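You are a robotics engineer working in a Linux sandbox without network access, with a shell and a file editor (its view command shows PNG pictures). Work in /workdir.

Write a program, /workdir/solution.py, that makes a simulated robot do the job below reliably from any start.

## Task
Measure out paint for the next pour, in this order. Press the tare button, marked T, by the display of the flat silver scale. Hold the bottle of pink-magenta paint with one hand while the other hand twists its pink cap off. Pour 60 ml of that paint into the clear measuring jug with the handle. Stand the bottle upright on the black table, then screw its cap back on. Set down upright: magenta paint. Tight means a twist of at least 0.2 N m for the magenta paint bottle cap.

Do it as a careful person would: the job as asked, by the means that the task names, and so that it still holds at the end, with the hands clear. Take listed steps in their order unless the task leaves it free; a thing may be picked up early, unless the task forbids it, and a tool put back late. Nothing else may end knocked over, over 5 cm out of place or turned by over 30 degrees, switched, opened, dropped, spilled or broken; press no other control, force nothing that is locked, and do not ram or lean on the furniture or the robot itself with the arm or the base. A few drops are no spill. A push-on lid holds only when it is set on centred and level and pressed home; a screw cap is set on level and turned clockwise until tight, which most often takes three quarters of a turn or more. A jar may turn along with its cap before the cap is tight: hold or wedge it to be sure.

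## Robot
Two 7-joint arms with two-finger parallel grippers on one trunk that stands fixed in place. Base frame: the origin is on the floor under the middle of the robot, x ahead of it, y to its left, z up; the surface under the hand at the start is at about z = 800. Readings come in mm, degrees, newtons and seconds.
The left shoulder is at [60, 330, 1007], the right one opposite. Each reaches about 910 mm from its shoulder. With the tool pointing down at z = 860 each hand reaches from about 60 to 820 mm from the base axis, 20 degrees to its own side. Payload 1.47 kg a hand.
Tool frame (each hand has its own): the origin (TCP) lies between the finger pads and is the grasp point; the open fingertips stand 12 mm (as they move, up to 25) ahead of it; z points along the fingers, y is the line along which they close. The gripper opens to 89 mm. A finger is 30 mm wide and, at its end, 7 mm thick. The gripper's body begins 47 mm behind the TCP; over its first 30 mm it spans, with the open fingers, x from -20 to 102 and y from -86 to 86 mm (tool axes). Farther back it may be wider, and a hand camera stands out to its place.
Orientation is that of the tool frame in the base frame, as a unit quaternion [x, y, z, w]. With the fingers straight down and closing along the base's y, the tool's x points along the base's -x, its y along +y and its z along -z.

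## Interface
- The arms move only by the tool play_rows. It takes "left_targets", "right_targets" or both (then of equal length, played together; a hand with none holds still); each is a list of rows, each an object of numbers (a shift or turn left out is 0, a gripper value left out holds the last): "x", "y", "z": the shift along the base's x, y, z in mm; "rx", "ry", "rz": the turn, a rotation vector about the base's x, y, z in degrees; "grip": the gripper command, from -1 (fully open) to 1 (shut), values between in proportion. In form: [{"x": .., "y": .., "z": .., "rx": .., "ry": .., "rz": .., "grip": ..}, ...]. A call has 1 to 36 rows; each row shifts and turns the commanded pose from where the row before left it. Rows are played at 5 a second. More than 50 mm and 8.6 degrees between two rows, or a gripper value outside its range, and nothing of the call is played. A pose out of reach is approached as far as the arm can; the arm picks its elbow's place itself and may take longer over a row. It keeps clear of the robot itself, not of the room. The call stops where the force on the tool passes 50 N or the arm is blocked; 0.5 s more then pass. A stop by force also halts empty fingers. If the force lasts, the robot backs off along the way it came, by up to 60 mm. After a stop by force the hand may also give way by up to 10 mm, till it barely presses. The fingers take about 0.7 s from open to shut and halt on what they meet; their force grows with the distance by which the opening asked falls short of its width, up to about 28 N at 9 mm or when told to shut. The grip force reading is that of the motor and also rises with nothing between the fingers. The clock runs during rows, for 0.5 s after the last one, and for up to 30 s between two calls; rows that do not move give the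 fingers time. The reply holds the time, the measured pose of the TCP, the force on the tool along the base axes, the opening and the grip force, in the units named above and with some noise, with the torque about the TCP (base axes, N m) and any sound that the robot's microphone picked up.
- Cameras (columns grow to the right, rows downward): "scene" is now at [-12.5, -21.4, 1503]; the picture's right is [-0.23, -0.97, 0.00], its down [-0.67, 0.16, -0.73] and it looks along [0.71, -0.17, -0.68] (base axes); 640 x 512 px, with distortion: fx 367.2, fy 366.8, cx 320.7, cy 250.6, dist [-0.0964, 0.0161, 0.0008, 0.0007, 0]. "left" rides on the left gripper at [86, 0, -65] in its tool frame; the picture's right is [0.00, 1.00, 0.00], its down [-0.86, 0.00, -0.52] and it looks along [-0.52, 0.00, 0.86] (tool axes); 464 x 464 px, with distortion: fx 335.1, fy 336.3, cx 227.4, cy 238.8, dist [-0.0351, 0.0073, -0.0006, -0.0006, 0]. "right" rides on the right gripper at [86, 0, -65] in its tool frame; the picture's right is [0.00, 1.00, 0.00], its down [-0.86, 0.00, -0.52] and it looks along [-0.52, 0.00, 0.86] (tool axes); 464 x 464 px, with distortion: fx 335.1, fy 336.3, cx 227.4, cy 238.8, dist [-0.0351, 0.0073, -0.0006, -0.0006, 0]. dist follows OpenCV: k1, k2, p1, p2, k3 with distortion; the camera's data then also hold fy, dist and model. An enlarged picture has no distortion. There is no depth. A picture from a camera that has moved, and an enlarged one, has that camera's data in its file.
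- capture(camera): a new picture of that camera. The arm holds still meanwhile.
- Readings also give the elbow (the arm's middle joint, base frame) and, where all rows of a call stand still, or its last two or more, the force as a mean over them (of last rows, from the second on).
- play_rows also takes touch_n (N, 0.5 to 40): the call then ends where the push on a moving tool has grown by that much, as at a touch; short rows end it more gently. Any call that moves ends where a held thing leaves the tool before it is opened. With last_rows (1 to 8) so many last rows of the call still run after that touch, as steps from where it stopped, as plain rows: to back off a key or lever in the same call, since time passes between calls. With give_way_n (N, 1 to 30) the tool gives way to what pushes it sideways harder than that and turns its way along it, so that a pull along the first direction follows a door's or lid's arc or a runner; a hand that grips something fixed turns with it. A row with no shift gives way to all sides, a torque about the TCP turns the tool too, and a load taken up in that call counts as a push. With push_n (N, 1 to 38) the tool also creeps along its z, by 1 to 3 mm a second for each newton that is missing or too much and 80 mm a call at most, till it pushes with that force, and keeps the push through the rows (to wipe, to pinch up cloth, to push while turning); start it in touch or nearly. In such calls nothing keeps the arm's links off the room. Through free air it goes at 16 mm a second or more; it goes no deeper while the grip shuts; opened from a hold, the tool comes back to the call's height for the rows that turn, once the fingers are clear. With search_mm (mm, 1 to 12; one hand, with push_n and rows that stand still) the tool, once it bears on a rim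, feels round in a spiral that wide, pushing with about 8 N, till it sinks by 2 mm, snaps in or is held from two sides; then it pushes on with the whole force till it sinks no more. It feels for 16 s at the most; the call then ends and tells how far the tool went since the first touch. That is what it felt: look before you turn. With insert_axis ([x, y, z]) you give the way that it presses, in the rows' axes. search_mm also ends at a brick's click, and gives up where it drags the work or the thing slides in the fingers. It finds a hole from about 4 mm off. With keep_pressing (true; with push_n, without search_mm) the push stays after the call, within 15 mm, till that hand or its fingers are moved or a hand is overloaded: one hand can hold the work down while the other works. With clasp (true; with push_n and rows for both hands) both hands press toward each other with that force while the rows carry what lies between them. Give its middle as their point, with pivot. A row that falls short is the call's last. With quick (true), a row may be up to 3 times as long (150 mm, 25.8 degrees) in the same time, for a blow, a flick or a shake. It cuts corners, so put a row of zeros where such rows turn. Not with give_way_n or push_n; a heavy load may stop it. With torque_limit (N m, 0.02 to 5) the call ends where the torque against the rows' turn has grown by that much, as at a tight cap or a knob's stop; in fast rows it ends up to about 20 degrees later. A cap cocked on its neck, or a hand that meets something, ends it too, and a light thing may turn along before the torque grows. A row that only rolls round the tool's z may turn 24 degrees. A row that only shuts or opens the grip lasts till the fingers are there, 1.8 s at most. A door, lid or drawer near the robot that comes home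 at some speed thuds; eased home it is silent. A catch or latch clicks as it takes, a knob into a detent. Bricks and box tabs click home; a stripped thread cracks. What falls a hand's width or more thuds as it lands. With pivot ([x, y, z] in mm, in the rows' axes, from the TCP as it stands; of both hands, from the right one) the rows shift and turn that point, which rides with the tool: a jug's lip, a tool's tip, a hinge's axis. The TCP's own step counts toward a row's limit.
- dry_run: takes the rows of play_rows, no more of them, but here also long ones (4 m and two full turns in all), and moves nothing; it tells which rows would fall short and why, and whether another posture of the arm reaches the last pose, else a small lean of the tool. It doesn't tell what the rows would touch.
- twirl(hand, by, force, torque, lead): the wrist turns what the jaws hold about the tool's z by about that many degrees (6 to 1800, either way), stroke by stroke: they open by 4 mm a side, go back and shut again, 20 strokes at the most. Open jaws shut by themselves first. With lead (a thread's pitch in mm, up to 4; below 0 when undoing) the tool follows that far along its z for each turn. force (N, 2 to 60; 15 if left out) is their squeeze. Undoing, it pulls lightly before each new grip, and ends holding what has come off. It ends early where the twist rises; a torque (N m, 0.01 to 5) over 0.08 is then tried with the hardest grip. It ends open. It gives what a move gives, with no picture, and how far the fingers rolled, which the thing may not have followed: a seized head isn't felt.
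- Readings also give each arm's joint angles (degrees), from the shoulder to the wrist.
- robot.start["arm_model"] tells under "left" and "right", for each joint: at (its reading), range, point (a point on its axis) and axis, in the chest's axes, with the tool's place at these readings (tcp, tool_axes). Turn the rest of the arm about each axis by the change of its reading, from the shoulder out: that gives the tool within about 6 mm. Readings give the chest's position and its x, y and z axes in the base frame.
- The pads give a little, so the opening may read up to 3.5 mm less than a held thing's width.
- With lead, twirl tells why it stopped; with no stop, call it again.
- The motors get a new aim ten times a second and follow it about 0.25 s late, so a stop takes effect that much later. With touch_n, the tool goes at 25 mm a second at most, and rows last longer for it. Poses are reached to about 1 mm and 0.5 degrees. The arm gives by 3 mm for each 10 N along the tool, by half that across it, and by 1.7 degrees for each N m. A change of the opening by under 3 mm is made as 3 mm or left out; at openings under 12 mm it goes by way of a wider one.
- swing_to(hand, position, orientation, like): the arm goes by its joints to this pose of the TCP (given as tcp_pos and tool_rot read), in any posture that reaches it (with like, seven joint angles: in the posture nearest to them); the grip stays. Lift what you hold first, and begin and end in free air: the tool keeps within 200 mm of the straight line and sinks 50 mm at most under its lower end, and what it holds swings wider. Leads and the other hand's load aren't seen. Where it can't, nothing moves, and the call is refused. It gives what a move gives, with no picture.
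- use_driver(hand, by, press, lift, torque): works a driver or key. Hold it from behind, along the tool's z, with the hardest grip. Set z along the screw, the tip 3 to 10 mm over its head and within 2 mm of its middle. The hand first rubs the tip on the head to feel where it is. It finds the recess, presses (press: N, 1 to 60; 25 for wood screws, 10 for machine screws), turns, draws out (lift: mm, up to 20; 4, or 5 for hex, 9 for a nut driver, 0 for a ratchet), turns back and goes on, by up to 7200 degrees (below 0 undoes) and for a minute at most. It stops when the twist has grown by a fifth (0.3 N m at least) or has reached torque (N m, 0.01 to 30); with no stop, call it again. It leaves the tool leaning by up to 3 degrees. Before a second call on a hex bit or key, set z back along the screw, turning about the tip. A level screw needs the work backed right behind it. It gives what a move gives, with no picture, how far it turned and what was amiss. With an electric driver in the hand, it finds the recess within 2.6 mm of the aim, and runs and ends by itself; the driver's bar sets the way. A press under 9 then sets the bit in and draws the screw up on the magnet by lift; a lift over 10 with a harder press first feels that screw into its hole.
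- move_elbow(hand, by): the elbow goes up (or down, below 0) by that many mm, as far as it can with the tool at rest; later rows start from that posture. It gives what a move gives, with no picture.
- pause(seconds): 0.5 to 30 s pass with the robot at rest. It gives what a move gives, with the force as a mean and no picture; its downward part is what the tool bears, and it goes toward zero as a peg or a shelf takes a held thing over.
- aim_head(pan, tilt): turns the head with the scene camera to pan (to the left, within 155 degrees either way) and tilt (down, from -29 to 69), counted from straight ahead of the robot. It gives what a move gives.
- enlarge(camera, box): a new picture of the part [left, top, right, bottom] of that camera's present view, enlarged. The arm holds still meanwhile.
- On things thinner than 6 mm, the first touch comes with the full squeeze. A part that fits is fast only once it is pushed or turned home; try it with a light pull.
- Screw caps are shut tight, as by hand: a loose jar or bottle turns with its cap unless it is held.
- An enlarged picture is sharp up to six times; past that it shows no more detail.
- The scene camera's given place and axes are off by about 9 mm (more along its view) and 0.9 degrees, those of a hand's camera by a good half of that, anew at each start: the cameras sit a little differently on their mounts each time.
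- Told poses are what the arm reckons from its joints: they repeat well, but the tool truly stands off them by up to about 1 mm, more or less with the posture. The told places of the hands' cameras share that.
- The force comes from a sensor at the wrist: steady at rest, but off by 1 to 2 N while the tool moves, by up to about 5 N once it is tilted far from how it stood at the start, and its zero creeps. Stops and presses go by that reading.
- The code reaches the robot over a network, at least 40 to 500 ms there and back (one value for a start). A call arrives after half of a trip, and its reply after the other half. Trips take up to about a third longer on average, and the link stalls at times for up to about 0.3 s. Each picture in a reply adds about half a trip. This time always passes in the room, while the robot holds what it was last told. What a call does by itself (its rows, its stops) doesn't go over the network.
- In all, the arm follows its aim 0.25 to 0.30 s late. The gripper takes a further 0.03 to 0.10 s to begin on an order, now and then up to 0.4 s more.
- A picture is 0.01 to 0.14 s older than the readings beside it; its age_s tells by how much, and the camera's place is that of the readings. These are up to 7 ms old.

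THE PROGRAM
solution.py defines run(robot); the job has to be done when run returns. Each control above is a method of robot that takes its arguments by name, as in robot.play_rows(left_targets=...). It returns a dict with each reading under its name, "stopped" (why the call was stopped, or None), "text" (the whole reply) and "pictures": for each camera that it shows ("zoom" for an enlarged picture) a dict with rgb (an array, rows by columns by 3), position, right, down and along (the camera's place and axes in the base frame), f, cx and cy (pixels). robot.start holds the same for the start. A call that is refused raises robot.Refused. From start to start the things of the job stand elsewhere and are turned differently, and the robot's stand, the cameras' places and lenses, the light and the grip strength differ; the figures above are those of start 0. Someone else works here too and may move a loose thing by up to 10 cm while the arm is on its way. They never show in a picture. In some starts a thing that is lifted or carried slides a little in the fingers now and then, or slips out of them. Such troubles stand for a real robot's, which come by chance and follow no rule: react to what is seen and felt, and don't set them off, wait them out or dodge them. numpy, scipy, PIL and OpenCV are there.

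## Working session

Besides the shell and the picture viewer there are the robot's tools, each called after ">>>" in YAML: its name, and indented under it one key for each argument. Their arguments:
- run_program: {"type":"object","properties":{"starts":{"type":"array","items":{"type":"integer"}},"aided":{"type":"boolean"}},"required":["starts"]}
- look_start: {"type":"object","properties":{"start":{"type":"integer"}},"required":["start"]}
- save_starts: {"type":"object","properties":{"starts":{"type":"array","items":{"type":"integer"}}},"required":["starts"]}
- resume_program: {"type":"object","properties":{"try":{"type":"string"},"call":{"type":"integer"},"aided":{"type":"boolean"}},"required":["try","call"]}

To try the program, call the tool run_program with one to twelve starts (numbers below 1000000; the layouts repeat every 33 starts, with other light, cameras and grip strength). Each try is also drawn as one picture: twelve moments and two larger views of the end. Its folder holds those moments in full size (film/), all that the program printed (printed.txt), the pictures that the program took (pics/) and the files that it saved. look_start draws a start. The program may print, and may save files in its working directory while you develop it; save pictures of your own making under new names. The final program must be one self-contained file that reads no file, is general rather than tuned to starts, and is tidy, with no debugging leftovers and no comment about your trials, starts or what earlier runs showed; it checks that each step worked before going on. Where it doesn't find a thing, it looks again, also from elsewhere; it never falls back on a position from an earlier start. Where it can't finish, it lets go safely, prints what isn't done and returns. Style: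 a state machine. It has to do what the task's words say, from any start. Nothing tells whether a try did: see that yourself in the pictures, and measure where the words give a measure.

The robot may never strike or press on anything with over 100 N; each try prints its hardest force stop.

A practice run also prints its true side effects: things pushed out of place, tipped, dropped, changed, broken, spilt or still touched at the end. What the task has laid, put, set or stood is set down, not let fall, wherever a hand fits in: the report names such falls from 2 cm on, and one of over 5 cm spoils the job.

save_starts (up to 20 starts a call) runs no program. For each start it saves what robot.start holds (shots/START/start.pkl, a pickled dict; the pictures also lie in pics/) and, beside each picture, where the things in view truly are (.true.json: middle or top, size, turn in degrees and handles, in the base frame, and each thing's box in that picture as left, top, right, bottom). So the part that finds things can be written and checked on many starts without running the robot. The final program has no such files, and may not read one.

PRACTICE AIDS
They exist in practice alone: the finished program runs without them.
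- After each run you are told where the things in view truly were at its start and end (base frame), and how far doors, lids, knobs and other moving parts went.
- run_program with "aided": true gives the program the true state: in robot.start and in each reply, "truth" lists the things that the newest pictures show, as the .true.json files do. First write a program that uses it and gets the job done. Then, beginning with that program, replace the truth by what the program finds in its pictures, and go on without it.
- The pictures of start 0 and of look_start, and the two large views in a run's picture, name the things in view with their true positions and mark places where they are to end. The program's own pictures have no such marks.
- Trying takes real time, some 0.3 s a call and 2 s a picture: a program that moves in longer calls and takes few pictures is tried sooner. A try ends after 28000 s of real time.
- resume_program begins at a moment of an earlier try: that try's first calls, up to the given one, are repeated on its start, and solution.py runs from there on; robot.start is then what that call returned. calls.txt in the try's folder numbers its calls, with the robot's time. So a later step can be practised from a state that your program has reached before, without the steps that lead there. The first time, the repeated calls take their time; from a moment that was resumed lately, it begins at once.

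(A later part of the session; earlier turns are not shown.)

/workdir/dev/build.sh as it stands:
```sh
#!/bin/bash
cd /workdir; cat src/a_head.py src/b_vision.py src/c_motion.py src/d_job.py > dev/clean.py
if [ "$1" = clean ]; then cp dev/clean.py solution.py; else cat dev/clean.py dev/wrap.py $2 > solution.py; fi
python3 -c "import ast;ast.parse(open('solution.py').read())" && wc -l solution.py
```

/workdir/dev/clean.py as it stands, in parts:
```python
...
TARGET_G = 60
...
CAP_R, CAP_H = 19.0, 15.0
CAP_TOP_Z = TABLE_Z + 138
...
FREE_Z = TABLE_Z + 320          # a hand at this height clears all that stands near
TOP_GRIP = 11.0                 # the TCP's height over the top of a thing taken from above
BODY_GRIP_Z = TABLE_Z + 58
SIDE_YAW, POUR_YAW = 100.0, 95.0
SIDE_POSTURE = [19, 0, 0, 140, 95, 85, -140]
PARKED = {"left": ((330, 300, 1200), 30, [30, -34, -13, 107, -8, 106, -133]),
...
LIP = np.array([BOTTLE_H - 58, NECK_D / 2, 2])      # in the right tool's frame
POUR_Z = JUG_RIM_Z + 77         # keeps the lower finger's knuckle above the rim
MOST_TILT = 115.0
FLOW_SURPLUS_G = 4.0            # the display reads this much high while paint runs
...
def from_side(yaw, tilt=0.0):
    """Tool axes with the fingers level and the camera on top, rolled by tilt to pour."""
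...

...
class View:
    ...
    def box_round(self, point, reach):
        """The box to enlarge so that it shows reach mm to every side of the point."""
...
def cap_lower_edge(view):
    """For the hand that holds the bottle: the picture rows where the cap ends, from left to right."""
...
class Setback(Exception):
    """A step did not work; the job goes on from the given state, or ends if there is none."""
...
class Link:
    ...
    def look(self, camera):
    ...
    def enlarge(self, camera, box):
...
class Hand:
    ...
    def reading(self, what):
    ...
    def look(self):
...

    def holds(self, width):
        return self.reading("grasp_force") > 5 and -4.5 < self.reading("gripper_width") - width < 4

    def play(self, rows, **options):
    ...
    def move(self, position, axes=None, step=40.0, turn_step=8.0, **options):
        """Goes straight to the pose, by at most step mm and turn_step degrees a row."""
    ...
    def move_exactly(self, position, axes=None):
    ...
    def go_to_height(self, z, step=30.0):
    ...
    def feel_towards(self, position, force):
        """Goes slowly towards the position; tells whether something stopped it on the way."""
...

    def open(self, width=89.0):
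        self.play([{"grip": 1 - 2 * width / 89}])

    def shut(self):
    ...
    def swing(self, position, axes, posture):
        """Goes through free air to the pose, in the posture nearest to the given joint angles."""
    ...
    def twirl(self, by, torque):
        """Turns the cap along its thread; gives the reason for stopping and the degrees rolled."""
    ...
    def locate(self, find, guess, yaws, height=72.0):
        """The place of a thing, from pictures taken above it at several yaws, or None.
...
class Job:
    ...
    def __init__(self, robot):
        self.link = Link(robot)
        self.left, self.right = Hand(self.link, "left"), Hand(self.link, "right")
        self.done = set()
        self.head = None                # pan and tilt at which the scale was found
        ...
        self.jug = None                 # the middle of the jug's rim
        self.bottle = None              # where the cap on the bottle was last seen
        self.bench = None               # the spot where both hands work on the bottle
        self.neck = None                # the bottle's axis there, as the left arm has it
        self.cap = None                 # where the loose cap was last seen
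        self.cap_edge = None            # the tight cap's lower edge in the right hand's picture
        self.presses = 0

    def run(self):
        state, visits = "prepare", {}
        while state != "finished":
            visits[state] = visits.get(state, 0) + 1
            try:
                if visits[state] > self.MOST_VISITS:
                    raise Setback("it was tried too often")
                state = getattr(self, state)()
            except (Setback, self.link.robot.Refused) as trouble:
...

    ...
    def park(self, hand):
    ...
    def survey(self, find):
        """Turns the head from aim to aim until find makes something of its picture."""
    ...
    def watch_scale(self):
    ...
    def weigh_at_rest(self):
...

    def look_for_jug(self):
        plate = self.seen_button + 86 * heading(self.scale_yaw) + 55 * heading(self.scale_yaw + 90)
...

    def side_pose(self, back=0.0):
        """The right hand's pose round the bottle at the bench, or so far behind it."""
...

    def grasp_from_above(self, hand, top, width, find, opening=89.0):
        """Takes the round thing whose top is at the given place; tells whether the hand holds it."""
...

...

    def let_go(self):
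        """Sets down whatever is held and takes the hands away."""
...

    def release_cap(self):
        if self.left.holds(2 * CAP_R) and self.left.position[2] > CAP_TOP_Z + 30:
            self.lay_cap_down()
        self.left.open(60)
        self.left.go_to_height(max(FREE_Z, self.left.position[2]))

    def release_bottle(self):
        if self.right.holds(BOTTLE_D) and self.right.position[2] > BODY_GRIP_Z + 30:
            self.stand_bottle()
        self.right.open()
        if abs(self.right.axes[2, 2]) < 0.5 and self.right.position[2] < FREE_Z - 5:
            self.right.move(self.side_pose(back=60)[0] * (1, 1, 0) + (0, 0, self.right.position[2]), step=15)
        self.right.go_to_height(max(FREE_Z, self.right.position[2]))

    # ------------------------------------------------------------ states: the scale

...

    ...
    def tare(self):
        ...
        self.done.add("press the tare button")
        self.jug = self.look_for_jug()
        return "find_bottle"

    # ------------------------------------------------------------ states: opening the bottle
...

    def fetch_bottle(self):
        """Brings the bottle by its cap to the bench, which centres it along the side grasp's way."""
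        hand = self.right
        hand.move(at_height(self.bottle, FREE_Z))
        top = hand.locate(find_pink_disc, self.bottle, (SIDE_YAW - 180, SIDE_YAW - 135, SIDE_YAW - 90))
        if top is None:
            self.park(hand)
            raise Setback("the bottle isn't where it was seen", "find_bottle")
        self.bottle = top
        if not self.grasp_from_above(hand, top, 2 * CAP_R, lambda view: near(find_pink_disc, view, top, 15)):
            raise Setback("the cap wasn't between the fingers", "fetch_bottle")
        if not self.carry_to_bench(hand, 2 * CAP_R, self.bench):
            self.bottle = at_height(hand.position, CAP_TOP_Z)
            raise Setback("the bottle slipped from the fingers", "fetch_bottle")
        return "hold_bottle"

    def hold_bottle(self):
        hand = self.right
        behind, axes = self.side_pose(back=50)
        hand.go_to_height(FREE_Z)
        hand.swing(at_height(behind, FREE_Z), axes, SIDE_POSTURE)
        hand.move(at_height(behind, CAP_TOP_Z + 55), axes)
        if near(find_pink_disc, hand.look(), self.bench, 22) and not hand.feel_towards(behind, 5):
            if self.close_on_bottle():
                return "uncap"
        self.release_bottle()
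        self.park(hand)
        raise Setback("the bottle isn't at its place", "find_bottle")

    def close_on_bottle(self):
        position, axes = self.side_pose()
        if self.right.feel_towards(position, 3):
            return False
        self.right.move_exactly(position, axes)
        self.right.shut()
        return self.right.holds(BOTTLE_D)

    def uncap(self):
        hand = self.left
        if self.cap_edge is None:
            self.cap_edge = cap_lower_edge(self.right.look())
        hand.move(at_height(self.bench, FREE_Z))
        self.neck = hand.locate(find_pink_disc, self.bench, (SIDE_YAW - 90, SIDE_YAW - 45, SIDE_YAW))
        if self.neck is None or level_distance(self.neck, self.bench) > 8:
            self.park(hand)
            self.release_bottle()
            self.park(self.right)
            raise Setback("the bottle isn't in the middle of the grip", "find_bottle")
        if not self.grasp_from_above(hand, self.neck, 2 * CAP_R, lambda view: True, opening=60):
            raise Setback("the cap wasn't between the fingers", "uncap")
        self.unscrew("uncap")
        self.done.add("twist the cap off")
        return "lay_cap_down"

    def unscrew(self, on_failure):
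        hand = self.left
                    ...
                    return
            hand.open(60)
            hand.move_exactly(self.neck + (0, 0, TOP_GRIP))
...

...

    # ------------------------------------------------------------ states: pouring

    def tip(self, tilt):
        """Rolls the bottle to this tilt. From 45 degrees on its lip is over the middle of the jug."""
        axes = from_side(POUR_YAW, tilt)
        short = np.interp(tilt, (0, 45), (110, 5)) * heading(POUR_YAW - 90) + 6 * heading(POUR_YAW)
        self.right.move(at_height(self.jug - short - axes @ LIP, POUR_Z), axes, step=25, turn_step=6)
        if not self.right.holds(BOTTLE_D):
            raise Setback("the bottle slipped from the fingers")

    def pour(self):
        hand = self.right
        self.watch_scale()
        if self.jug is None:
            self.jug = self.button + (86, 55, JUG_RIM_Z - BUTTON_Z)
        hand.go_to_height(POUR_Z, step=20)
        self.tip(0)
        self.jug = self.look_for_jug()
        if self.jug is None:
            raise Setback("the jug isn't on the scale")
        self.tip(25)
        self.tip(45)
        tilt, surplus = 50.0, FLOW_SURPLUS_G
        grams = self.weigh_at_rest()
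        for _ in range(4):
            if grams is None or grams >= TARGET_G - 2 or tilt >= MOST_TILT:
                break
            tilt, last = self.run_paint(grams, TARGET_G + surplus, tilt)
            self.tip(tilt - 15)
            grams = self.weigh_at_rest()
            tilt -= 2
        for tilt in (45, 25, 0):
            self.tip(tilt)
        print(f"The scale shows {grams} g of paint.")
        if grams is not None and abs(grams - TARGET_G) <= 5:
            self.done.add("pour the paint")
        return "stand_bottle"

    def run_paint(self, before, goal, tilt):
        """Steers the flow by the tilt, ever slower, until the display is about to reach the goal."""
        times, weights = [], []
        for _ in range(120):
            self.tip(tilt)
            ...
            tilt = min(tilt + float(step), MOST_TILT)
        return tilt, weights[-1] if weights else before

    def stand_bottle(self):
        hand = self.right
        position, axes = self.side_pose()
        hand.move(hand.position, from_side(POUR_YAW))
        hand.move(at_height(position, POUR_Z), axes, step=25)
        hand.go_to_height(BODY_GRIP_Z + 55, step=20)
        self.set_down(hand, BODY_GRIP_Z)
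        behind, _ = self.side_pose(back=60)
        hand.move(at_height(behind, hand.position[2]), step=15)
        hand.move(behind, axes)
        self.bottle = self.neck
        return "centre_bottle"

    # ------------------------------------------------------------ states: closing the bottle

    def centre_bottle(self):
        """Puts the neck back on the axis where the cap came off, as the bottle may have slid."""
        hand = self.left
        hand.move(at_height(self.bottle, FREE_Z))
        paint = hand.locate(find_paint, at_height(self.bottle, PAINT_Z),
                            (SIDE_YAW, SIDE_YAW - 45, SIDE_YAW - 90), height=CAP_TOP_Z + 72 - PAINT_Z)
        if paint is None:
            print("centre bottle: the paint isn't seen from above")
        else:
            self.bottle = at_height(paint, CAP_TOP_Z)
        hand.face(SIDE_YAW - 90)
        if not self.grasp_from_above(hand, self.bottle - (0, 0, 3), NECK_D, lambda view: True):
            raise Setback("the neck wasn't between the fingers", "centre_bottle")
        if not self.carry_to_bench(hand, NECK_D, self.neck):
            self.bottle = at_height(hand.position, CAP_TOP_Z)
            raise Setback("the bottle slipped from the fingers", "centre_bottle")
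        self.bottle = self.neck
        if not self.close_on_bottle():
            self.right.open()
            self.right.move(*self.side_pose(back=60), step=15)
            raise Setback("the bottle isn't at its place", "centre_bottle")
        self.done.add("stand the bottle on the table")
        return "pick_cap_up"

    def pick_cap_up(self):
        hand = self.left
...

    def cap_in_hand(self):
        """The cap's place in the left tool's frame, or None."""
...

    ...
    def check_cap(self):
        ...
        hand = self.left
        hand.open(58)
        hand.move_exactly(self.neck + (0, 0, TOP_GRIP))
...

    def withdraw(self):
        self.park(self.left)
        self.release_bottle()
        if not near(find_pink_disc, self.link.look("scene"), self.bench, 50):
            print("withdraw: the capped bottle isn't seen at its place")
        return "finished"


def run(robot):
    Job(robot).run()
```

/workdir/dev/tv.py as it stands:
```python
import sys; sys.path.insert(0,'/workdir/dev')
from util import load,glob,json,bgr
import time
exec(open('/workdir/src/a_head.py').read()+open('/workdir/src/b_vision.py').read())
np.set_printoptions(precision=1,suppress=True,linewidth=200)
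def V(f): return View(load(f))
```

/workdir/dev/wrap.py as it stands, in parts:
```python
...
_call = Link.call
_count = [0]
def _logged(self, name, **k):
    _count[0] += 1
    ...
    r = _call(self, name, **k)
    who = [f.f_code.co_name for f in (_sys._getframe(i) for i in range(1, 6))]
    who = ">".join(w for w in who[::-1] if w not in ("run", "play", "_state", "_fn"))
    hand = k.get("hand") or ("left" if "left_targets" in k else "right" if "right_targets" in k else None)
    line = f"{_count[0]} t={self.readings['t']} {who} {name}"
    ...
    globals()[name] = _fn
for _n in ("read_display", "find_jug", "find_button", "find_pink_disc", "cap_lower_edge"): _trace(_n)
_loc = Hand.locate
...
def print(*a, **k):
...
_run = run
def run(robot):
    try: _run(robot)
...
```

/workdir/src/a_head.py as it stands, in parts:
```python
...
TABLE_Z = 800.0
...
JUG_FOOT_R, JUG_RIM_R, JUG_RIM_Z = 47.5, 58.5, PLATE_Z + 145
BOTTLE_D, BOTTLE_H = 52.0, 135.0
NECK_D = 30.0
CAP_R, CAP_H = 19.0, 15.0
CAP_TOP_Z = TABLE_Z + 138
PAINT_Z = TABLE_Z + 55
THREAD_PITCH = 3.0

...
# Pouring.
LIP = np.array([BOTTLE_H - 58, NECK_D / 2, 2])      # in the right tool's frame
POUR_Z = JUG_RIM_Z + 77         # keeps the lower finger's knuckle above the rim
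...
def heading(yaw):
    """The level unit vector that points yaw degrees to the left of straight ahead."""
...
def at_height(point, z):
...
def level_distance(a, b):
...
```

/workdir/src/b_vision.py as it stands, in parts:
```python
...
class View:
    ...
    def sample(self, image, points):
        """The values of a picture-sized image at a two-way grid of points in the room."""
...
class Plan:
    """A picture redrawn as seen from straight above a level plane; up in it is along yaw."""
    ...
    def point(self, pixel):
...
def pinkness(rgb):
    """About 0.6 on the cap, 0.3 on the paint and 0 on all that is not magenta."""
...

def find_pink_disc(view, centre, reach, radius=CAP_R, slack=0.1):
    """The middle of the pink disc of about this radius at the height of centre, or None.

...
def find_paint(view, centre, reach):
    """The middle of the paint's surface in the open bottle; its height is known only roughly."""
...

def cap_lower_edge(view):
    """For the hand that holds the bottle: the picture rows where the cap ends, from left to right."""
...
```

View /workdir/dev/m.jpg

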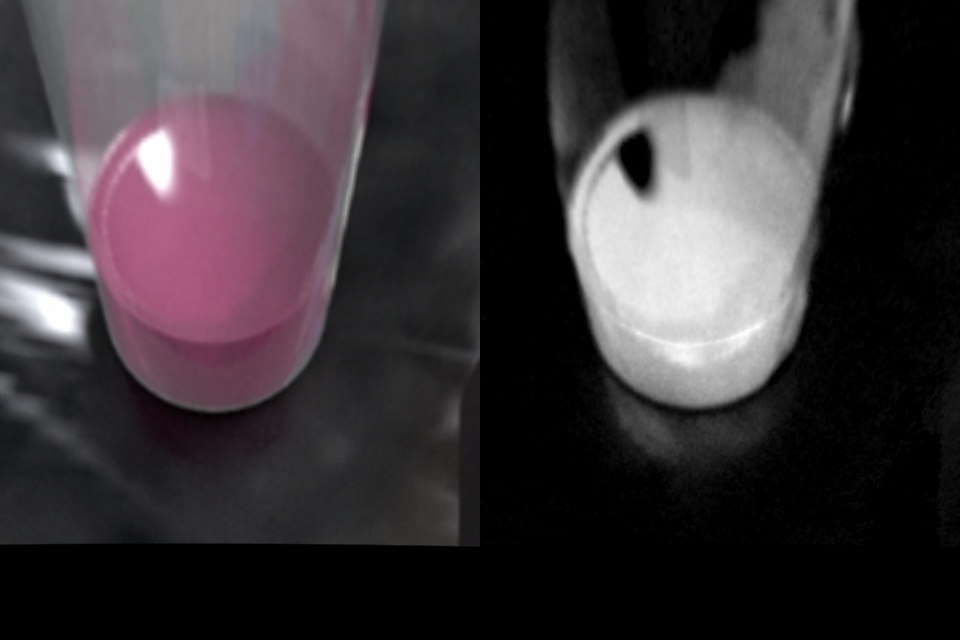

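```bash
cd /workdir; python3 - <<'E'
import re
p='src/b_vision.py'; s=open(p).read()
a=s.index('def find_pink_disc'); b=s.index('def cap_lower_edge')
s=s[:a]+'''def fit_pink_rim(view, centre, reach, radius, slack, arc):
    """The middle of a pink disc of about this radius at the height of centre, or None.

    Only the arc of its rim that shows is fitted; 0 degrees on it point away from the camera.
    """
    plan = Plan(view, centre, 2 * (reach + radius), 2 * (reach + radius), 1)
    pink = pinkness(view.rgb)
    covered = cv2.blur((pinkness(plan.rgb) > 0.15).astype(np.float32), (25, 25))
    count, labels = cv2.connectedComponents((covered > 0.7).astype(np.uint8))
    radii = np.arange(0.5 * radius, 1.5 * radius, 0.2)
    best, best_fit = None, 0.65
    for label in range(1, count):
        inner = plan.point(np.argwhere(labels == label)[:, ::-1])
        away = np.degrees(np.arctan2(*(inner.mean(0) - view.origin)[1::-1]))
        outwards = heading(away + np.mean(arc))
        depth = inner @ outwards
        middle = inner[depth > depth.max() - 8].mean(0) - (radius - 12) * outwards
        spokes = np.array([heading(away + a) for a in np.linspace(*arc, 35)])
        for _ in range(3):
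            profile = view.sample(pink, middle + spokes[:, None] * radii[:, None])
            fall = -np.gradient(cv2.GaussianBlur(profile, (15, 1), 3), axis=1)
            rim = (middle + spokes * radii[fall.argmax(1), None])[:, :2]
            circle = least_squares(lambda c: np.linalg.norm(rim - c[:2], axis=1) - c[2],
                                   [*middle[:2], radius], loss="cauchy", f_scale=0.5,
                                   bounds=([-np.inf, -np.inf, radius * (1 - slack)],
                                           [np.inf, np.inf, radius * (1 + slack)]))
            middle = at_height(circle.x, centre[2])
        grain = np.linalg.norm(middle - view.origin) / view.focal[0]
        fit = np.mean(abs(circle.fun) < 0.7 + 0.6 * grain)
        if fit > best_fit:
            best, best_fit = middle, fit
    return best


def find_cap(view, centre, reach):
    """The middle of the cap's top, from its far rim, or None."""
    return fit_pink_rim(view, centre, reach, CAP_R, 0.1, (-85, 85))


def find_foot(view, centre, reach):
    """The middle of the standing bottle's foot, from the near rim of the paint in it, or None."""
    return fit_pink_rim(view, at_height(centre, TABLE_Z + 2), reach, FOOT_R, 0.001, (120, 240))


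def cap_is_at(view, place, within):
    top = find_cap(view, place, 60)
    return top is not None and level_distance(top, place) < within


def paint_level(view, tcp, axes):
    """For the hand that holds the bottle: how far the paint reaches along the tool's x.

    It is read in the middle of the bottle's far wall, where a tilt of the hand doesn't change it.
    """
    heights = np.arange(-60.0, 50.0, 0.5)
    grid = np.stack(np.meshgrid(np.linspace(-9, 9, 19), heights)[::-1] + [np.full((len(heights), 19), BOTTLE_D / 2)], -1)
    pink = view.sample(pinkness(view.rgb), tcp + grid @ axes.T) > 0.15
    return float(heights[np.argmax(np.cumsum(pink.mean(1) - 0.5))])


'''+s[b:]
open(p,'w').write(s)
p='src/a_head.py'; s=open(p).read()
s=s.replace("BOTTLE_D, BOTTLE_H = 52.0, 135.0\nNECK_D = 30.0\n","BOTTLE_D, BOTTLE_H = 52.0, 135.0\nFOOT_R, NECK_R = 25.0, 15.0\n").replace("PAINT_Z = TABLE_Z + 55\n","").replace("NECK_D / 2","NECK_R")
open(p,'w').write(s)
E
sed -i 's/np.stack(np.meshgrid(np.linspace(-9, 9, 19), heights)\[::-1\] + \[np.full((len(heights), 19), BOTTLE_D \/ 2)\], -1)/np.stack(np.broadcast_arrays(heights[:, None], np.linspace(-9, 9, 19), BOTTLE_D \/ 2), -1)/' src/b_vision.py
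cat > dev/t6.py <<'E'
from tv import *
for n in (202,206,210,215):
    v=V(f'/workdir/runs/009_start0/pics/{n}_right.png')
    print(n,v.origin,find_foot(v,(372,20,0),80))
    for R in (23,24,25,26,27): print('   ',R,fit_pink_rim(v,np.array((372,20,802.)),80,R,0.001,(120,240)))
def tcp_of(v):
    # camera axes in tool frame
    C=np.array([[0,1,0],[-0.857,0,-0.515],[-0.515,0,0.857]])
    axes=v.axes.T@C
    return v.origin-axes@np.array([86,0,-65]),axes
for f in sorted(glob.glob('/workdir/runs/015_start0/pics/1*_right.png'))+sorted(glob.glob('/workdir/runs/00[5-9]_start0/pics/*_right.png')):
    v=V(f); t,a=tcp_of(v)
    if abs(a[2,2])<0.3: print(f[14:],t,round(float(np.degrees(np.arccos(a[2,0].clip(-1,1))))),paint_level(v,t,a))
E
cd dev; python3 t6.py
```

```text
202 [378.5 -40.5 958.2] None
    23 None
    24 None
    25 None
    26 None
    27 None
206 [390.  -99.5 944.3] [365.2  21.8 802. ]
    23 [365.9  19.7 802. ]
    24 [365.6  20.7 802. ]
    25 [365.2  21.8 802. ]
    26 [365.   22.9 802. ]
    27 [364.9  24.  802. ]
210 [390.  -99.5 944.3] [365.3  21.8 802. ]
    23 [366.1  19.8 802. ]
    24 [365.6  20.7 802. ]
    25 [365.3  21.8 802. ]
    26 [365.   22.9 802. ]
    27 [364.9  23.9 802. ]
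215 [ 226.7 -445.1  960. ] None
    23 None
    24 None
    25 None
    26 None
    27 None
015_start0/pics/117_right.png [369.6  22.2 858.3] 1 14.5
015_start0/pics/124_right.png [ 369.3   21.7 1038.9] 1 10.5
015_start0/pics/126_right.png [ 371.9  -49.7 1039.3] 1 10.0
015_start0/pics/128_right.png [ 372.8 -130.4 1040.1] 1 12.5
015_start0/pics/130_right.png [ 372.  -210.7 1038.6] 1 10.5
015_start0/pics/133_right.png [ 373.  -290.1 1038.8] 1 8.5
015_start0/pics/135_right.png [ 372.1 -370.2 1039.6] 1 10.0
015_start0/pics/137_right.png [ 371.6 -445.  1039. ] 1 10.5
015_start0/pics/146_right.png [ 372.6 -445.1 1059.1] 15 -11.5
015_start0/pics/149_right.png [ 372.6 -445.3 1059.7] 30 8.5
015_start0/pics/151_right.png [ 372.5 -445.2 1059.4] 45 -3.5
006_start0/pics/042_right.png [ 376.9  -24.2 1039.3] 1 -45.5
006_start0/pics/044_right.png [376.6 -24.6 938.7] 1 24.5
006_start0/pics/046_right.png [377.1 -24.3 857.4] 1 39.5
006_start0/pics/049_right.png [368.4  22.7 857.5] 1 16.0
006_start0/pics/051_right.png [368.3  22.9 857.5] 1 16.0
006_start0/pics/058_right.png [368.3  22.8 857.5] 1 15.5
007_start0/pics/064_right.png [368.3  22.8 857.2] 1 15.5
007_start0/pics/067_right.png [368.7  22.7 857.2] 1 16.0
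007_start0/pics/071_right.png [368.3  22.7 857.2] 1 16.0
007_start0/pics/075_right.png [368.3  22.7 857.2] 1 16.0
008_start0/pics/085_right.png [368.1  22.9 872. ] 1 16.0
008_start0/pics/087_right.png [ 367.8   23.  1039.9] 1 16.0
008_start0/pics/090_right.png [ 399.9 -561.1 1040. ] 1 15.5
008_start0/pics/092_right.png [ 473.9 -448.  1040.3] 1 16.0
008_start0/pics/099_right.png [ 417.2 -453.2 1011.9] 55 19.0
008_start0/pics/105_right.png [ 416.  -453.8 1010.1] 58 19.5
008_start0/pics/111_right.png [ 413.8 -453.4 1008.8] 61 19.5
008_start0/pics/117_right.png [ 412.9 -453.4 1009.6] 64 19.5
008_start0/pics/122_right.png [ 413.  -453.7 1011.5] 67 27.5
008_start0/pics/128_right.png [ 410.4 -454.  1012.1] 70 27.5
008_start0/pics/133_right.png [ 410.9 -453.9 1013.8] 73 36.5
008_start0/pics/139_right.png [ 410.8 -453.8 1015.6] 76 37.5
008_start0/pics/144_right.png [ 410.8 -454.4 1017. ] 79 38.0
008_start0/pics/150_right.png [ 410.7 -453.4 1018.7] 82 49.5
008_start0/pics/155_right.png [ 410.6 -454.5 1019.6] 85 49.5
008_start0/pics/161_right.png [ 411.1 -453.1 1021.1] 88 33.0
008_start0/pics/166_right.png [ 412.  -453.6 1023.2] 91 9.0
008_start0/pics/172_right.png [ 413.4 -453.9 1026.9] 94 9.5
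008_start0/pics/177_right.png [ 413.8 -452.8 1029.6] 97 8.5
009_start0/pics/195_right.png [ 473.7 -448.2 1040.4] 1 -60.0
009_start0/pics/202_right.png [367.4  23.1 871.9] 1 -46.0
009_start0/pics/206_right.png [378.9 -35.9 858. ] 1 13.5
009_start0/pics/210_right.png [378.9 -35.9 858. ] 1 13.5
```

```bash
cd /workdir/dev; cat > t7.py <<'E'
from tv import *
fs=['015_start0/pics/117','015_start0/pics/124','015_start0/pics/137','015_start0/pics/151','008_start0/pics/092','008_start0/pics/099','008_start0/pics/155','008_start0/pics/177']
a=[];b=[]
for f in fs:
    v=V(f'/workdir/runs/{f}_right.png')
    a.append(cv2.resize(v.rgb[...,::-1].astype(np.uint8),(380,380)))
    b.append(cv2.resize(cv2.applyColorMap((pinkness(v.rgb)*400).clip(0,255).astype(np.uint8),cv2.COLORMAP_JET),(380,380)))
cv2.imwrite('m.jpg',np.vstack([np.hstack(a[:4]),np.hstack(b[:4]),np.hstack(a[4:]),np.hstack(b[4:])]))
E
python3 t7.py
```

```text
(no output)
```

View /workdir/dev/m.jpg

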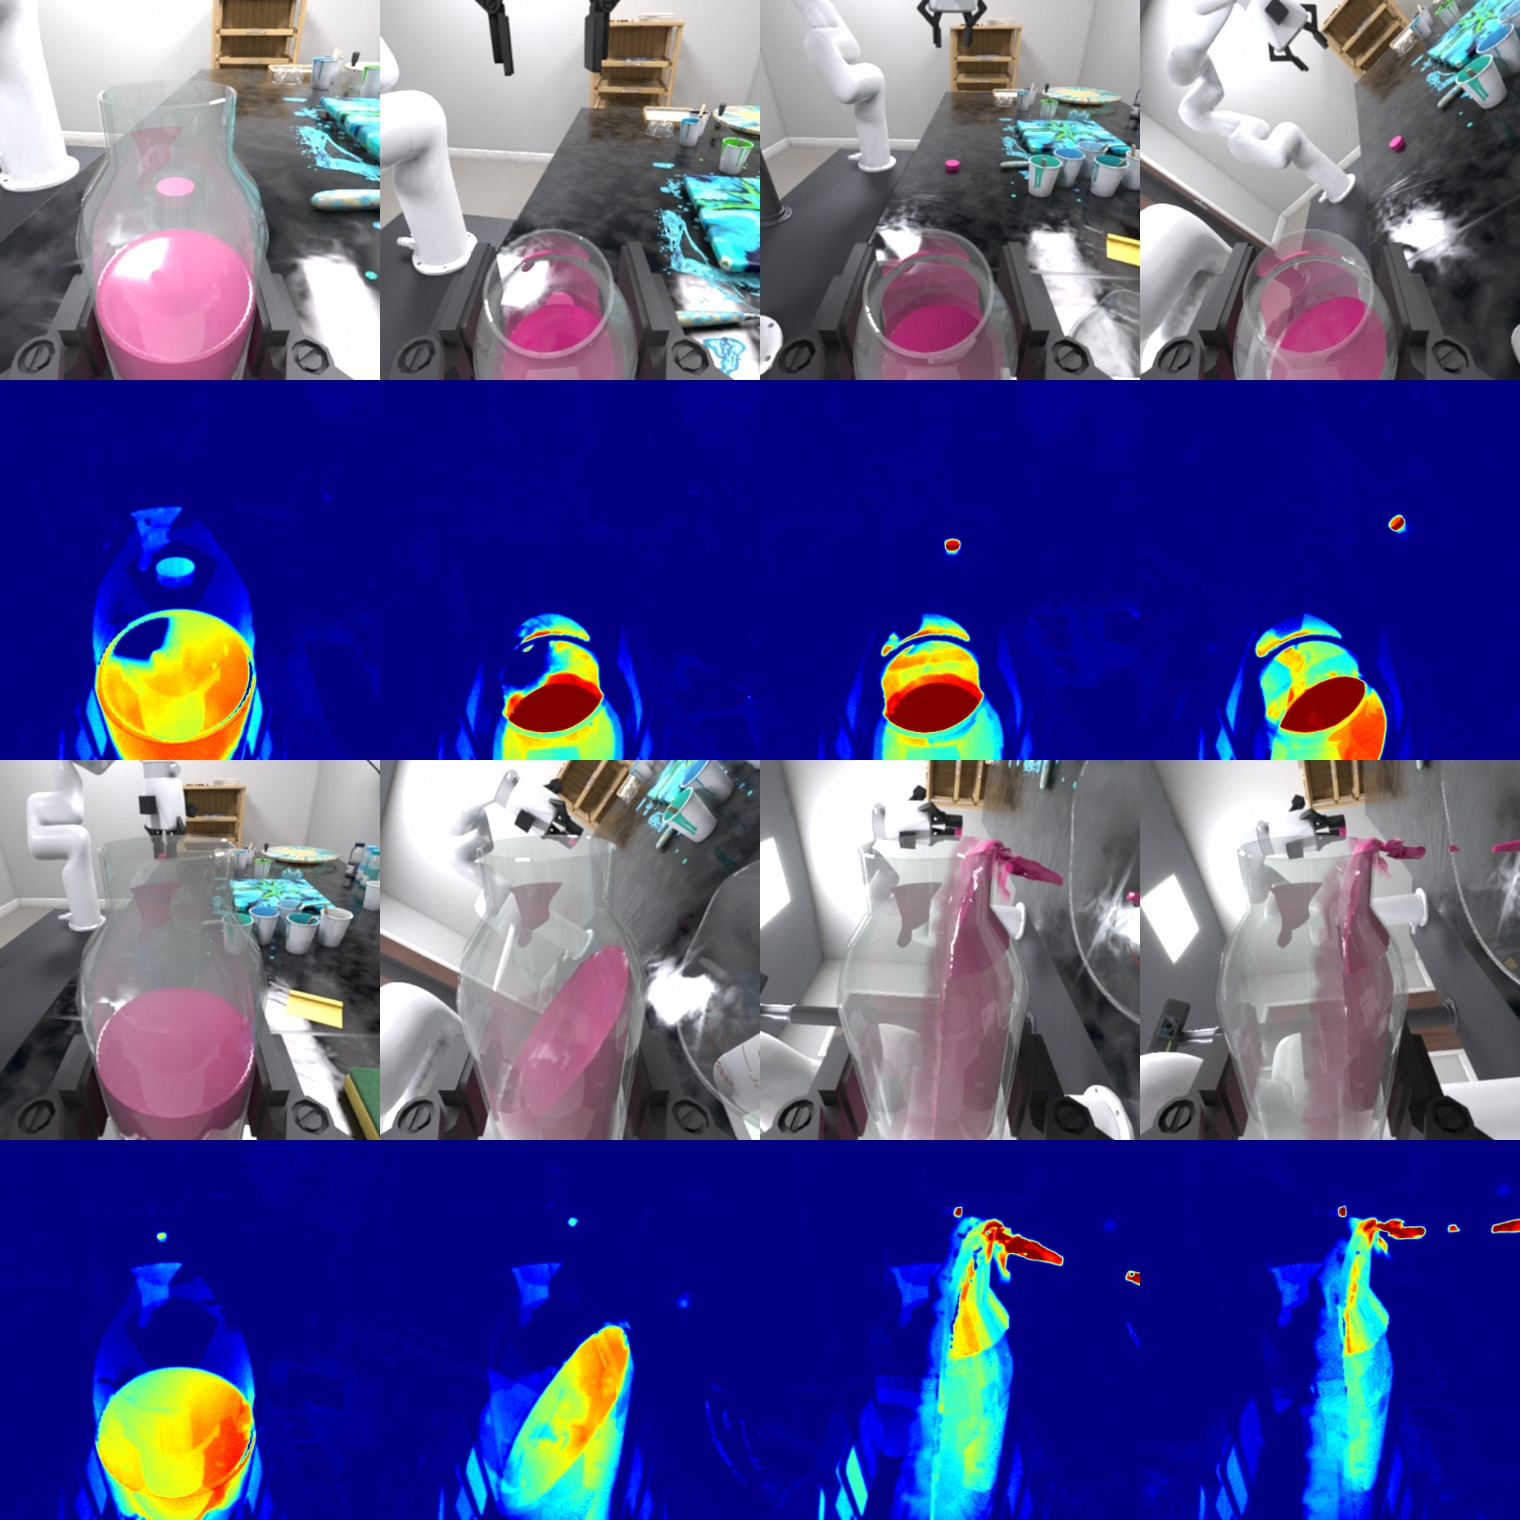

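```bash
cd /workdir; python3 - <<'E'
p='src/b_vision.py'; s=open(p).read()
a=s.index('def paint_level'); b=s.index('def cap_lower_edge')
s=s[:a]+'''def find_paint(view, tcp, axes):
    """For the hand that holds the bottle upright: the middle of the paint's surface in the tool's frame."""
    pink = cv2.GaussianBlur(pinkness(view.rgb), (0, 0), 1.5)
    spokes = np.array([(0, np.sin(a), np.cos(a)) for a in np.radians(np.linspace(-100, 100, 41))])
    middles = np.mgrid[-60:45:1.5, -9:9:1.0, -14:18:1.5].reshape(3, -1, 1).transpose(1, 2, 0)
    inside, outside = (view.sample(pink, tcp + (middles + radius * spokes) @ axes.T)
                       for radius in (BOTTLE_D / 2 - 1, BOTTLE_D / 2 + 1))
    return middles[np.argmax(np.clip(inside - outside, -0.1, 0.1).mean(1)), 0]


'''+s[b:]
open(p,'w').write(s)
E
cat > dev/t6.py <<'E'
from tv import *
def tcp_of(v):
    C=np.array([[0,1,0],[-0.857,0,-0.515],[-0.515,0,0.857]])
    axes=v.axes.T@C
    return v.origin-axes@np.array([86,0,-65]),axes
for f in sorted(glob.glob('/workdir/runs/015_start0/pics/1*_right.png'))+sorted(glob.glob('/workdir/runs/00[5-9]_start0/pics/*_right.png')):
    v=V(f); t,a=tcp_of(v); t0=time.time()
    if a[2,0]>0.99: print(f[14:],t,find_paint(v,t,a),round(time.time()-t0,2))
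E
cd dev; python3 t6.py
```

```text
015_start0/pics/117_right.png [369.6  22.2 858.3] [13.5 -3.   1. ] 0.45
015_start0/pics/124_right.png [ 369.3   21.7 1038.9] [-46.5  -4.   10. ] 0.31
015_start0/pics/126_right.png [ 371.9  -49.7 1039.3] [-45.   -3.    8.5] 0.3
015_start0/pics/128_right.png [ 372.8 -130.4 1040.1] [-46.5  -4.   10. ] 0.31
015_start0/pics/130_right.png [ 372.  -210.7 1038.6] [-46.5  -3.   10. ] 0.31
015_start0/pics/133_right.png [ 373.  -290.1 1038.8] [-45.   -3.    8.5] 0.31
015_start0/pics/135_right.png [ 372.1 -370.2 1039.6] [-34.5  -1.    1. ] 0.33
015_start0/pics/137_right.png [ 371.6 -445.  1039. ] [-34.5  -1.    1. ] 0.31
006_start0/pics/042_right.png [ 376.9  -24.2 1039.3] [-60.   8.  13.] 0.31
006_start0/pics/044_right.png [376.6 -24.6 938.7] [-13.5  -9.   17.5] 0.31
006_start0/pics/046_right.png [377.1 -24.3 857.4] [31.5 -8.  16. ] 0.31
006_start0/pics/049_right.png [368.4  22.7 857.5] [18. -3. -2.] 0.31
006_start0/pics/051_right.png [368.3  22.9 857.5] [15. -3.  1.] 0.35
006_start0/pics/058_right.png [368.3  22.8 857.5] [15. -3.  1.] 0.31
007_start0/pics/064_right.png [368.3  22.8 857.2] [15. -3.  1.] 0.31
007_start0/pics/067_right.png [368.7  22.7 857.2] [15. -3.  1.] 0.31
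007_start0/pics/071_right.png [368.3  22.7 857.2] [15. -3.  1.] 0.31
007_start0/pics/075_right.png [368.3  22.7 857.2] [15. -3.  1.] 0.32
008_start0/pics/085_right.png [368.1  22.9 872. ] [15.  -3.   2.5] 0.32
008_start0/pics/087_right.png [ 367.8   23.  1039.9] [12.  -4.   5.5] 0.39
008_start0/pics/090_right.png [ 399.9 -561.1 1040. ] [13.5 -3.   2.5] 0.32
008_start0/pics/092_right.png [ 473.9 -448.  1040.3] [13.5 -3.   2.5] 0.32
009_start0/pics/195_right.png [ 473.7 -448.2 1040.4] [-49.5   1.    2.5] 0.32
009_start0/pics/202_right.png [367.4  23.1 871.9] [-46.5  -1.    1. ] 0.33
009_start0/pics/206_right.png [378.9 -35.9 858. ] [ 3.   6.  17.5] 0.32
009_start0/pics/210_right.png [378.9 -35.9 858. ] [ 1.5  4.  17.5] 0.42
```

```bash
cd /workdir; python3 - <<'E'
p='src/d_job.py'; s=open(p).read()
def rep(a,b,n=1):
    global s
    assert s.count(a)>=1,a
    s=s.replace(a,b)
def between(a,b,new):
    global s
    i=s.index(a); j=s.index(b,i)
    s=s[:i]+new+s[j:]
between("        self.bottle = None ","    def run(self)",'''        self.bottle = None              # where the cap on the bottle was last seen
        self.bench = None               # where the bottle stands while both hands work on it
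        self.neck_offset = None         # from there to the bottle's axis as the left arm has it
        self.foot_offset = None         # from there to its foot as the right hand's camera has it
        self.slide = 0.0                # how far the bottle has slid down in the fingers
        self.cap = None                 # where the loose cap was last seen
        self.cap_edge = None            # the tight cap's lower edge in the right hand's picture
        self.presses = 0
        self.poured = False

    @property
    def neck(self):
        return self.bench + self.neck_offset

''')
between("    def grasp_from_above","    def let_go",'''    def close_on_bottle(self):
        """From behind the bottle, takes it round its body; tells whether the hand holds it."""
        position, axes = self.side_pose()
        if self.right.feel_towards(position, 3):
            return False
        self.right.move_exactly(position, axes)
        self.right.shut()
        return self.right.holds(BOTTLE_D)

    def take_cap(self, hand, top, opening):
        """Takes the cap whose top is at the given place; tells whether the hand holds it."""
        hand.open(opening)
        hand.move_exactly(top + (0, 0, 45))
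        if cap_is_at(hand.look(), top, 20) and not hand.feel_towards(top + (0, 0, TOP_GRIP), 3):
            hand.move_exactly(top + (0, 0, TOP_GRIP))
            hand.shut()
            if hand.holds(2 * CAP_R):
                return True
            hand.open(opening)
        hand.go_to_height(top[2] + 72)
        return False

''')
between("    def release_cap","    # ------------------------------------------------------------ states: the scale",'''    def release_cap(self):
        if self.left.holds(2 * CAP_R) and self.left.position[2] > CAP_TOP_Z + 30:
            self.lay_cap_down()
        self.left.open(CAP_OPENING)
        self.left.go_to_height(max(FREE_Z, self.left.position[2]))

    def release_bottle(self):
        hand = self.right
        if abs(hand.axes[2, 2]) < 0.5 and hand.position[2] < FREE_Z - 5:
            self.stand_bottle()
        hand.open()
        hand.go_to_height(max(FREE_Z, hand.position[2]))

''')
rep('''        self.jug = self.look_for_jug()
        return "find_bottle"
''','''        return "find_jug"

    def find_jug(self):
        self.jug = self.look_for_jug()
        if self.jug is None:
            self.right.move(at_height(self.button, FREE_Z))
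            self.jug = find_jug(self.right.look(), self.plate(self.button), 70)
            self.park(self.right)
        if self.jug is None:
            raise Setback("the jug isn't seen on the scale", "find_jug")
        return "find_bottle"
''')
between("    def look_for_jug","    def side_pose",'''    def plate(self, button):
        """The middle of the scale's plate, given the place of its button."""
        return button + 86 * heading(self.scale_yaw) + 55 * heading(self.scale_yaw + 90)

    def look_for_jug(self):
        plate = self.plate(self.seen_button)
        rim = find_jug(self.link.enlarge("scene", self.scene.box_round(plate + (0, 0, 70), 170)), plate, 70)
        return None if rim is None else rim + self.button - self.seen_button

''')
between("    def fetch_bottle","    def unscrew",'''    def fetch_bottle(self):
        """Carries the bottle by its cap, low over the table, to the bench."""
        hand = self.right
        hand.move(at_height(self.bottle, FREE_Z))
        top = hand.locate(find_cap, self.bottle, (SIDE_YAW - 180, SIDE_YAW - 135, SIDE_YAW - 90))
        if top is None:
            self.park(hand)
            raise Setback("the bottle isn't where it was seen", "find_bottle")
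        self.bottle = top
        if not self.take_cap(hand, top, OPEN):
            raise Setback("the cap wasn't between the fingers", "fetch_bottle")

        z, route = CAP_TOP_Z + TOP_GRIP + 12, [self.bench]
        if level_distance(top, self.bench) > 40:
            lane = np.clip(top[1], self.button[1] + 190, self.bench[1] - 70)
            route = [(top[0], lane), (self.bench[0], lane), self.bench]
        hand.go_to_height(z, step=6)
        for point in route:
            if hand.holds(2 * CAP_R):
                hand.move(at_height(point, z), step=20)
        if hand.holds(2 * CAP_R):
            hand.move_exactly(at_height(self.bench, z))
            hand.feel_towards(at_height(self.bench, z - 30), 3)
        arrived = hand.holds(2 * CAP_R)
        hand.open()
        hand.go_to_height(CAP_TOP_Z + 72)
        self.bottle = at_height(hand.position, CAP_TOP_Z)
        if not arrived:
            raise Setback("the bottle slipped from the fingers", "fetch_bottle")
        return "hold_bottle"

    def hold_bottle(self):
        hand = self.right
        behind, axes = self.side_pose(back=60)
        hand.go_to_height(FREE_Z)
        hand.swing(at_height(behind, FREE_Z), axes, SIDE_POSTURE)
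        hand.move(at_height(behind, CAP_TOP_Z + 55), axes)
        if cap_is_at(hand.look(), self.bench, 22) and not hand.feel_towards(behind, 5):
            hand.move_exactly(behind, axes)
            foot = find_foot(hand.look(), self.bench, 30)
            if foot is not None and self.close_on_bottle():
                self.foot_offset = foot - self.bench
                return "uncap"
        self.release_bottle()
        self.park(hand)
        raise Setback("the bottle isn't at its place", "find_bottle")

    def uncap(self):
        hand = self.left
        if self.cap_edge is None:
            self.cap_edge = cap_lower_edge(self.right.look())
        hand.move(at_height(self.bench, FREE_Z))
        top = hand.locate(find_cap, self.bench, CAP_YAWS)
        if top is None or level_distance(top, self.bench) > 8:
            self.park(hand)
            self.release_bottle()
            self.park(self.right)
            raise Setback("the bottle isn't in the middle of the grip", "find_bottle")
        self.neck_offset = top - self.bench
        if not self.take_cap(hand, self.neck, CAP_OPENING):
            raise Setback("the cap wasn't between the fingers", "uncap")
        return "unscrew"

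''')
between("    def unscrew","    # ------------------------------------------------------------ states: pouring",'''    def unscrew(self):
        hand = self.left
        why, _ = hand.twirl(-720, 1.5)
        if "come off" not in why or hand.feel_towards(hand.position + (0, 0, 25), 6) and hand.holds(2 * CAP_R):
            hand.open(CAP_OPENING)
            hand.move_exactly(self.neck + (0, 0, TOP_GRIP))
            raise Setback("the cap is still on", "unscrew")
        self.done.add("twist the cap off")
        return "lay_cap_down"

    def lay_cap_down(self):
        hand = self.left
        self.cap = at_height(self.bench + (-40, 170, 0), TABLE_Z + CAP_H)
        for goal in (at_height(self.cap, hand.position[2]), self.cap + (0, 0, TOP_GRIP + 25)):
            if hand.holds(2 * CAP_R):
                hand.move(goal, step=25)
        if hand.holds(2 * CAP_R):
            hand.feel_towards(self.cap, 3)
        else:
            print("lay cap down: the cap slipped from the fingers")
        hand.open(CAP_OPENING)
        hand.go_to_height(FREE_Z)
        return "pick_cap_up" if self.poured else "carry_to_jug"

''')
between("    def tip(","    def run_paint",'''    def tip(self, tilt):
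        """Rolls the bottle to this tilt. From 45 degrees on its lip is over the middle of the jug."""
        axes = from_side(POUR_YAW, tilt)
        short = np.interp(tilt, (0, 45), (110, 5)) * heading(POUR_YAW - 90) + 6 * heading(POUR_YAW)
        lip = axes @ (LIP - (self.slide, 0, 0))
        self.right.move(at_height(self.jug - short - lip, POUR_Z), axes, step=25, turn_step=6)
        if not self.right.holds(BOTTLE_D):
            raise Setback("the bottle slipped in the fingers", "stand_bottle")

    def paint_in_hand(self):
        return find_paint(self.right.look(), self.right.position, self.right.axes)

    def check_slide(self, seat):
        """Notes a small slide of the upright bottle since the paint was seen at seat; a large one is a setback."""
        shift = seat - self.paint_in_hand()
        if np.linalg.norm(shift) > 18 or not self.right.holds(BOTTLE_D):
            raise Setback("the bottle slid in the fingers", "stand_bottle")
        self.slide = max(0.0, shift[0])

    def carry_to_jug(self):
        self.watch_scale()
        seat = self.paint_in_hand()
        self.right.go_to_height(POUR_Z, step=20)
        self.check_slide(seat)
        self.tip(0)
        jug = self.look_for_jug()
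        if jug is not None:
            self.jug = jug
        self.check_slide(seat)
        return "pour"

    def pour(self):
        self.tip(25)
        self.tip(45)
        tilt = 50.0
        grams = self.weigh_at_rest()
        for _ in range(4):
            if grams is None or not -2 <= grams < TARGET_G - 2 or tilt >= MOST_TILT:
                break
            tilt = self.run_paint(grams, TARGET_G + FLOW_SURPLUS_G, tilt)
            self.tip(tilt - 15)
            grams = self.weigh_at_rest()
            tilt -= 2
        self.poured = True
        print("The display can't be read." if grams is None else f"The scale shows {grams} g of paint.")
        if grams is not None and abs(grams - TARGET_G) <= 5:
            self.done.add("pour the paint")
        for tilt in (45, 25, 0):
            self.tip(tilt)
        return "stand_bottle"

''')
rep("        return tilt, weights[-1] if weights else before\n","        return tilt\n")
between("    def stand_bottle","    def cap_in_hand",'''    def stand_bottle(self):
        """Sets the bottle down at the bench, however low it hangs by now, and backs away from it."""
        hand = self.right
        position, axes = self.side_pose()
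        if hand.holds_something() and hand.position[2] > BODY_GRIP_Z + 5:
            hand.move(hand.position, from_side(POUR_YAW))
            hand.move(at_height(position, hand.position[2]), axes, step=25)
            hand.go_to_height(min(hand.position[2], CAP_TOP_Z), step=20)
            hand.feel_towards(position - (0, 0, 20), 3)
        hand.open()
        hand.move(at_height(self.side_pose(back=60)[0], hand.position[2]), axes, step=15)
        return "regrip_bottle"

    def regrip_bottle(self):
        """Holds the standing bottle just as at first, so that its neck is at a known place."""
        hand = self.right
        for _ in range(5):
            hand.move_exactly(*self.side_pose(back=60))
            foot = find_foot(hand.look(), self.bench, 70)
            if foot is None or level_distance(foot - self.foot_offset, self.bench) > 20:
                hand.move(self.side_pose(back=110)[0] + (0, 0, 30), step=20)
                foot = find_foot(hand.look(), self.bench, 120)
            if foot is None:
                raise Setback("the bottle isn't in sight", "regrip_bottle")
            before, self.bench = self.bench, foot - self.foot_offset
            if level_distance(before, self.bench) < 2:
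                break
        if not self.close_on_bottle():
            self.stand_bottle()
            raise Setback("the bottle wasn't between the fingers", "regrip_bottle")
        if not self.poured:
            return "carry_to_jug"
        self.done.add("stand the bottle on the table")
        return "pick_cap_up"

    # ------------------------------------------------------------ states: closing the bottle

    def pick_cap_up(self):
        hand = self.left
        hand.move(at_height(self.cap, max(hand.position[2], CAP_TOP_Z + 72)))
        top = hand.locate(find_cap, self.cap, CAP_YAWS)
        if top is None:
            self.park(hand)
            top, _ = self.survey(lambda view: find_cap(view, self.cap, 350))
            if top is None:
                raise Setback("the cap isn't in sight", "pick_cap_up")
            self.cap = top
            raise Setback("the cap isn't where it was laid", "pick_cap_up")
        self.cap = top
        if not self.take_cap(hand, top + (0, 0, 2), CAP_OPENING):
            raise Setback("the cap wasn't between the fingers", "pick_cap_up")
        return "screw_cap_on"

''')
between("    def withdraw","def run(robot)",'''    def withdraw(self):
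        hand = self.right
        self.park(self.left)
        self.stand_bottle()
        hand.go_to_height(CAP_TOP_Z + 55)
        if not cap_is_at(hand.look(), self.bench, 22):
            self.done.discard("stand the bottle on the table")
        hand.go_to_height(FREE_Z)
        return "finished"


''')
s=s.replace("find_pink_disc","find_cap").replace("hand.open(60)","hand.open(CAP_OPENING)").replace("hand.open(58)","hand.open(CAP_OPENING)")
open(p,'w').write(s)
p='src/a_head.py'; s=open(p).read()
rep("SIDE_YAW, POUR_YAW = 100.0, 95.0\n","OPEN = 89.0\nCAP_OPENING = 58.0              # keeps the left fingers clear of the right hand's camera\nSIDE_YAW, POUR_YAW = 100.0, 95.0\nCAP_YAWS = (SIDE_YAW - 90, SIDE_YAW - 45, SIDE_YAW)\n")
open(p,'w').write(s)
p='src/c_motion.py'; s=open(p).read()
rep('''    def holds(self, width):
        return self.reading("grasp_force") > 5 and -4.5 < self.reading("gripper_width") - width < 4
''','''    def holds_something(self):
        return self.reading("grasp_force") > 5 and self.reading("gripper_width") > 10

    def holds(self, width):
        return self.holds_something() and -4.5 < self.reading("gripper_width") - width < 4
''')
rep("width=89.0","width=OPEN"); rep("2 * width / 89","2 * width / OPEN")
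open(p,'w').write(s)
E
sed -i 's/"find_pink_disc", "cap_lower_edge"/"find_cap", "find_foot", "find_paint", "cap_lower_edge"/' dev/wrap.py
sed -i 's/("run", "play", "_state", "_fn")/("run", "play", "_state", "_fn", "_logged", "move", "look")/; s/for i in range(1, 6))\]/for i in range(1, 7) if _depth() > i)]/' dev/wrap.py
sed -i 's/^_count = \[0\]/_count = [0]\ndef _depth():\n    f, n = _sys._getframe(1), 0\n    while f and n < 12: f, n = f.f_back, n + 1\n    return n - 1/' dev/wrap.py
python3 - <<'E'
s=open('/workdir/dev/wrap.py').read()
a=s.index("    who = [f"); b=s.index("    hand = k.get")
s=s[:a]+'''    who, f = [], _sys._getframe(1)
    while f and f.f_code.co_name != "run": who.append(f.f_code.co_name); f = f.f_back
    who = ">".join([w for w in who[::-1] if w not in ("play", "_fn", "move", "look", "enlarge")][:3])
'''+s[b:]
a=s.index("def _depth"); b=s.index("def _logged")
s=s[:a]+s[b:]
open('/workdir/dev/wrap.py','w').write(s)
E
dev/build.sh dev; python3 -m pyflakes dev/clean.py 2>/dev/null; sed -n '/def cap_in_hand/,$p' src/d_job.py
```

```text
1024 solution.py
    def cap_in_hand(self):
        """The cap's place in the left tool's frame, or None."""
        hand = self.left
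        top = find_cap(hand.look(), hand.position - (0, 0, TOP_GRIP + 2), 25)
        return None if top is None else (top - hand.position) @ hand.axes

    def screw_cap_on(self):
        hand = self.left
        seat = self.cap_in_hand()
        above = self.neck + (0, 0, TOP_GRIP + CAP_H + 20)
        for goal in (at_height(hand.position, above[2]), above):
            if hand.holds(2 * CAP_R):
                hand.move(goal, step=25)
        if not hand.holds(2 * CAP_R):
            hand.open(CAP_OPENING)
            raise Setback("the cap slipped from the fingers", "pick_cap_up")
        hand.move_exactly(above, from_above(SIDE_YAW))
        now = self.cap_in_hand()
        if seat is not None and (now is None or np.linalg.norm(now - seat) > 1.2):
            raise Setback("the cap slid in the fingers", "lay_cap_down")
        hand.move(self.neck + (0, 0, TOP_GRIP), step=1.5, touch_n=4)
        hand.twirl(1080, TIGHT_NM)
        return "check_cap"

    def check_cap(self):
        """Takes the cap afresh at its full depth and tightens it; it has to sit as low and level as before."""
        hand = self.left
        hand.open(CAP_OPENING)
        hand.move_exactly(self.neck + (0, 0, TOP_GRIP))
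        hand.shut()
        if not hand.holds(2 * CAP_R):
            hand.open(CAP_OPENING)
            hand.go_to_height(CAP_TOP_Z + 72)
            raise Setback("the cap isn't on the neck", "pick_cap_up")
        why, rolled = hand.twirl(360, TIGHT_NM)
        if "torque" not in why or rolled > 90:
            raise Setback("the cap still turns", "check_cap")
        hand.open(CAP_OPENING)
        hand.go_to_height(CAP_TOP_Z + 72)
        rise = self.cap_edge - cap_lower_edge(self.right.look())
        print("rise", rise)
        self.done.add("screw the cap back on")
        return "withdraw"

    def withdraw(self):
        hand = self.right
        self.park(self.left)
        self.stand_bottle()
        hand.go_to_height(CAP_TOP_Z + 55)
        if not cap_is_at(hand.look(), self.bench, 22):
            self.done.discard("stand the bottle on the table")
        hand.go_to_height(FREE_Z)
        return "finished"


def run(robot):
    Job(robot).run()
```

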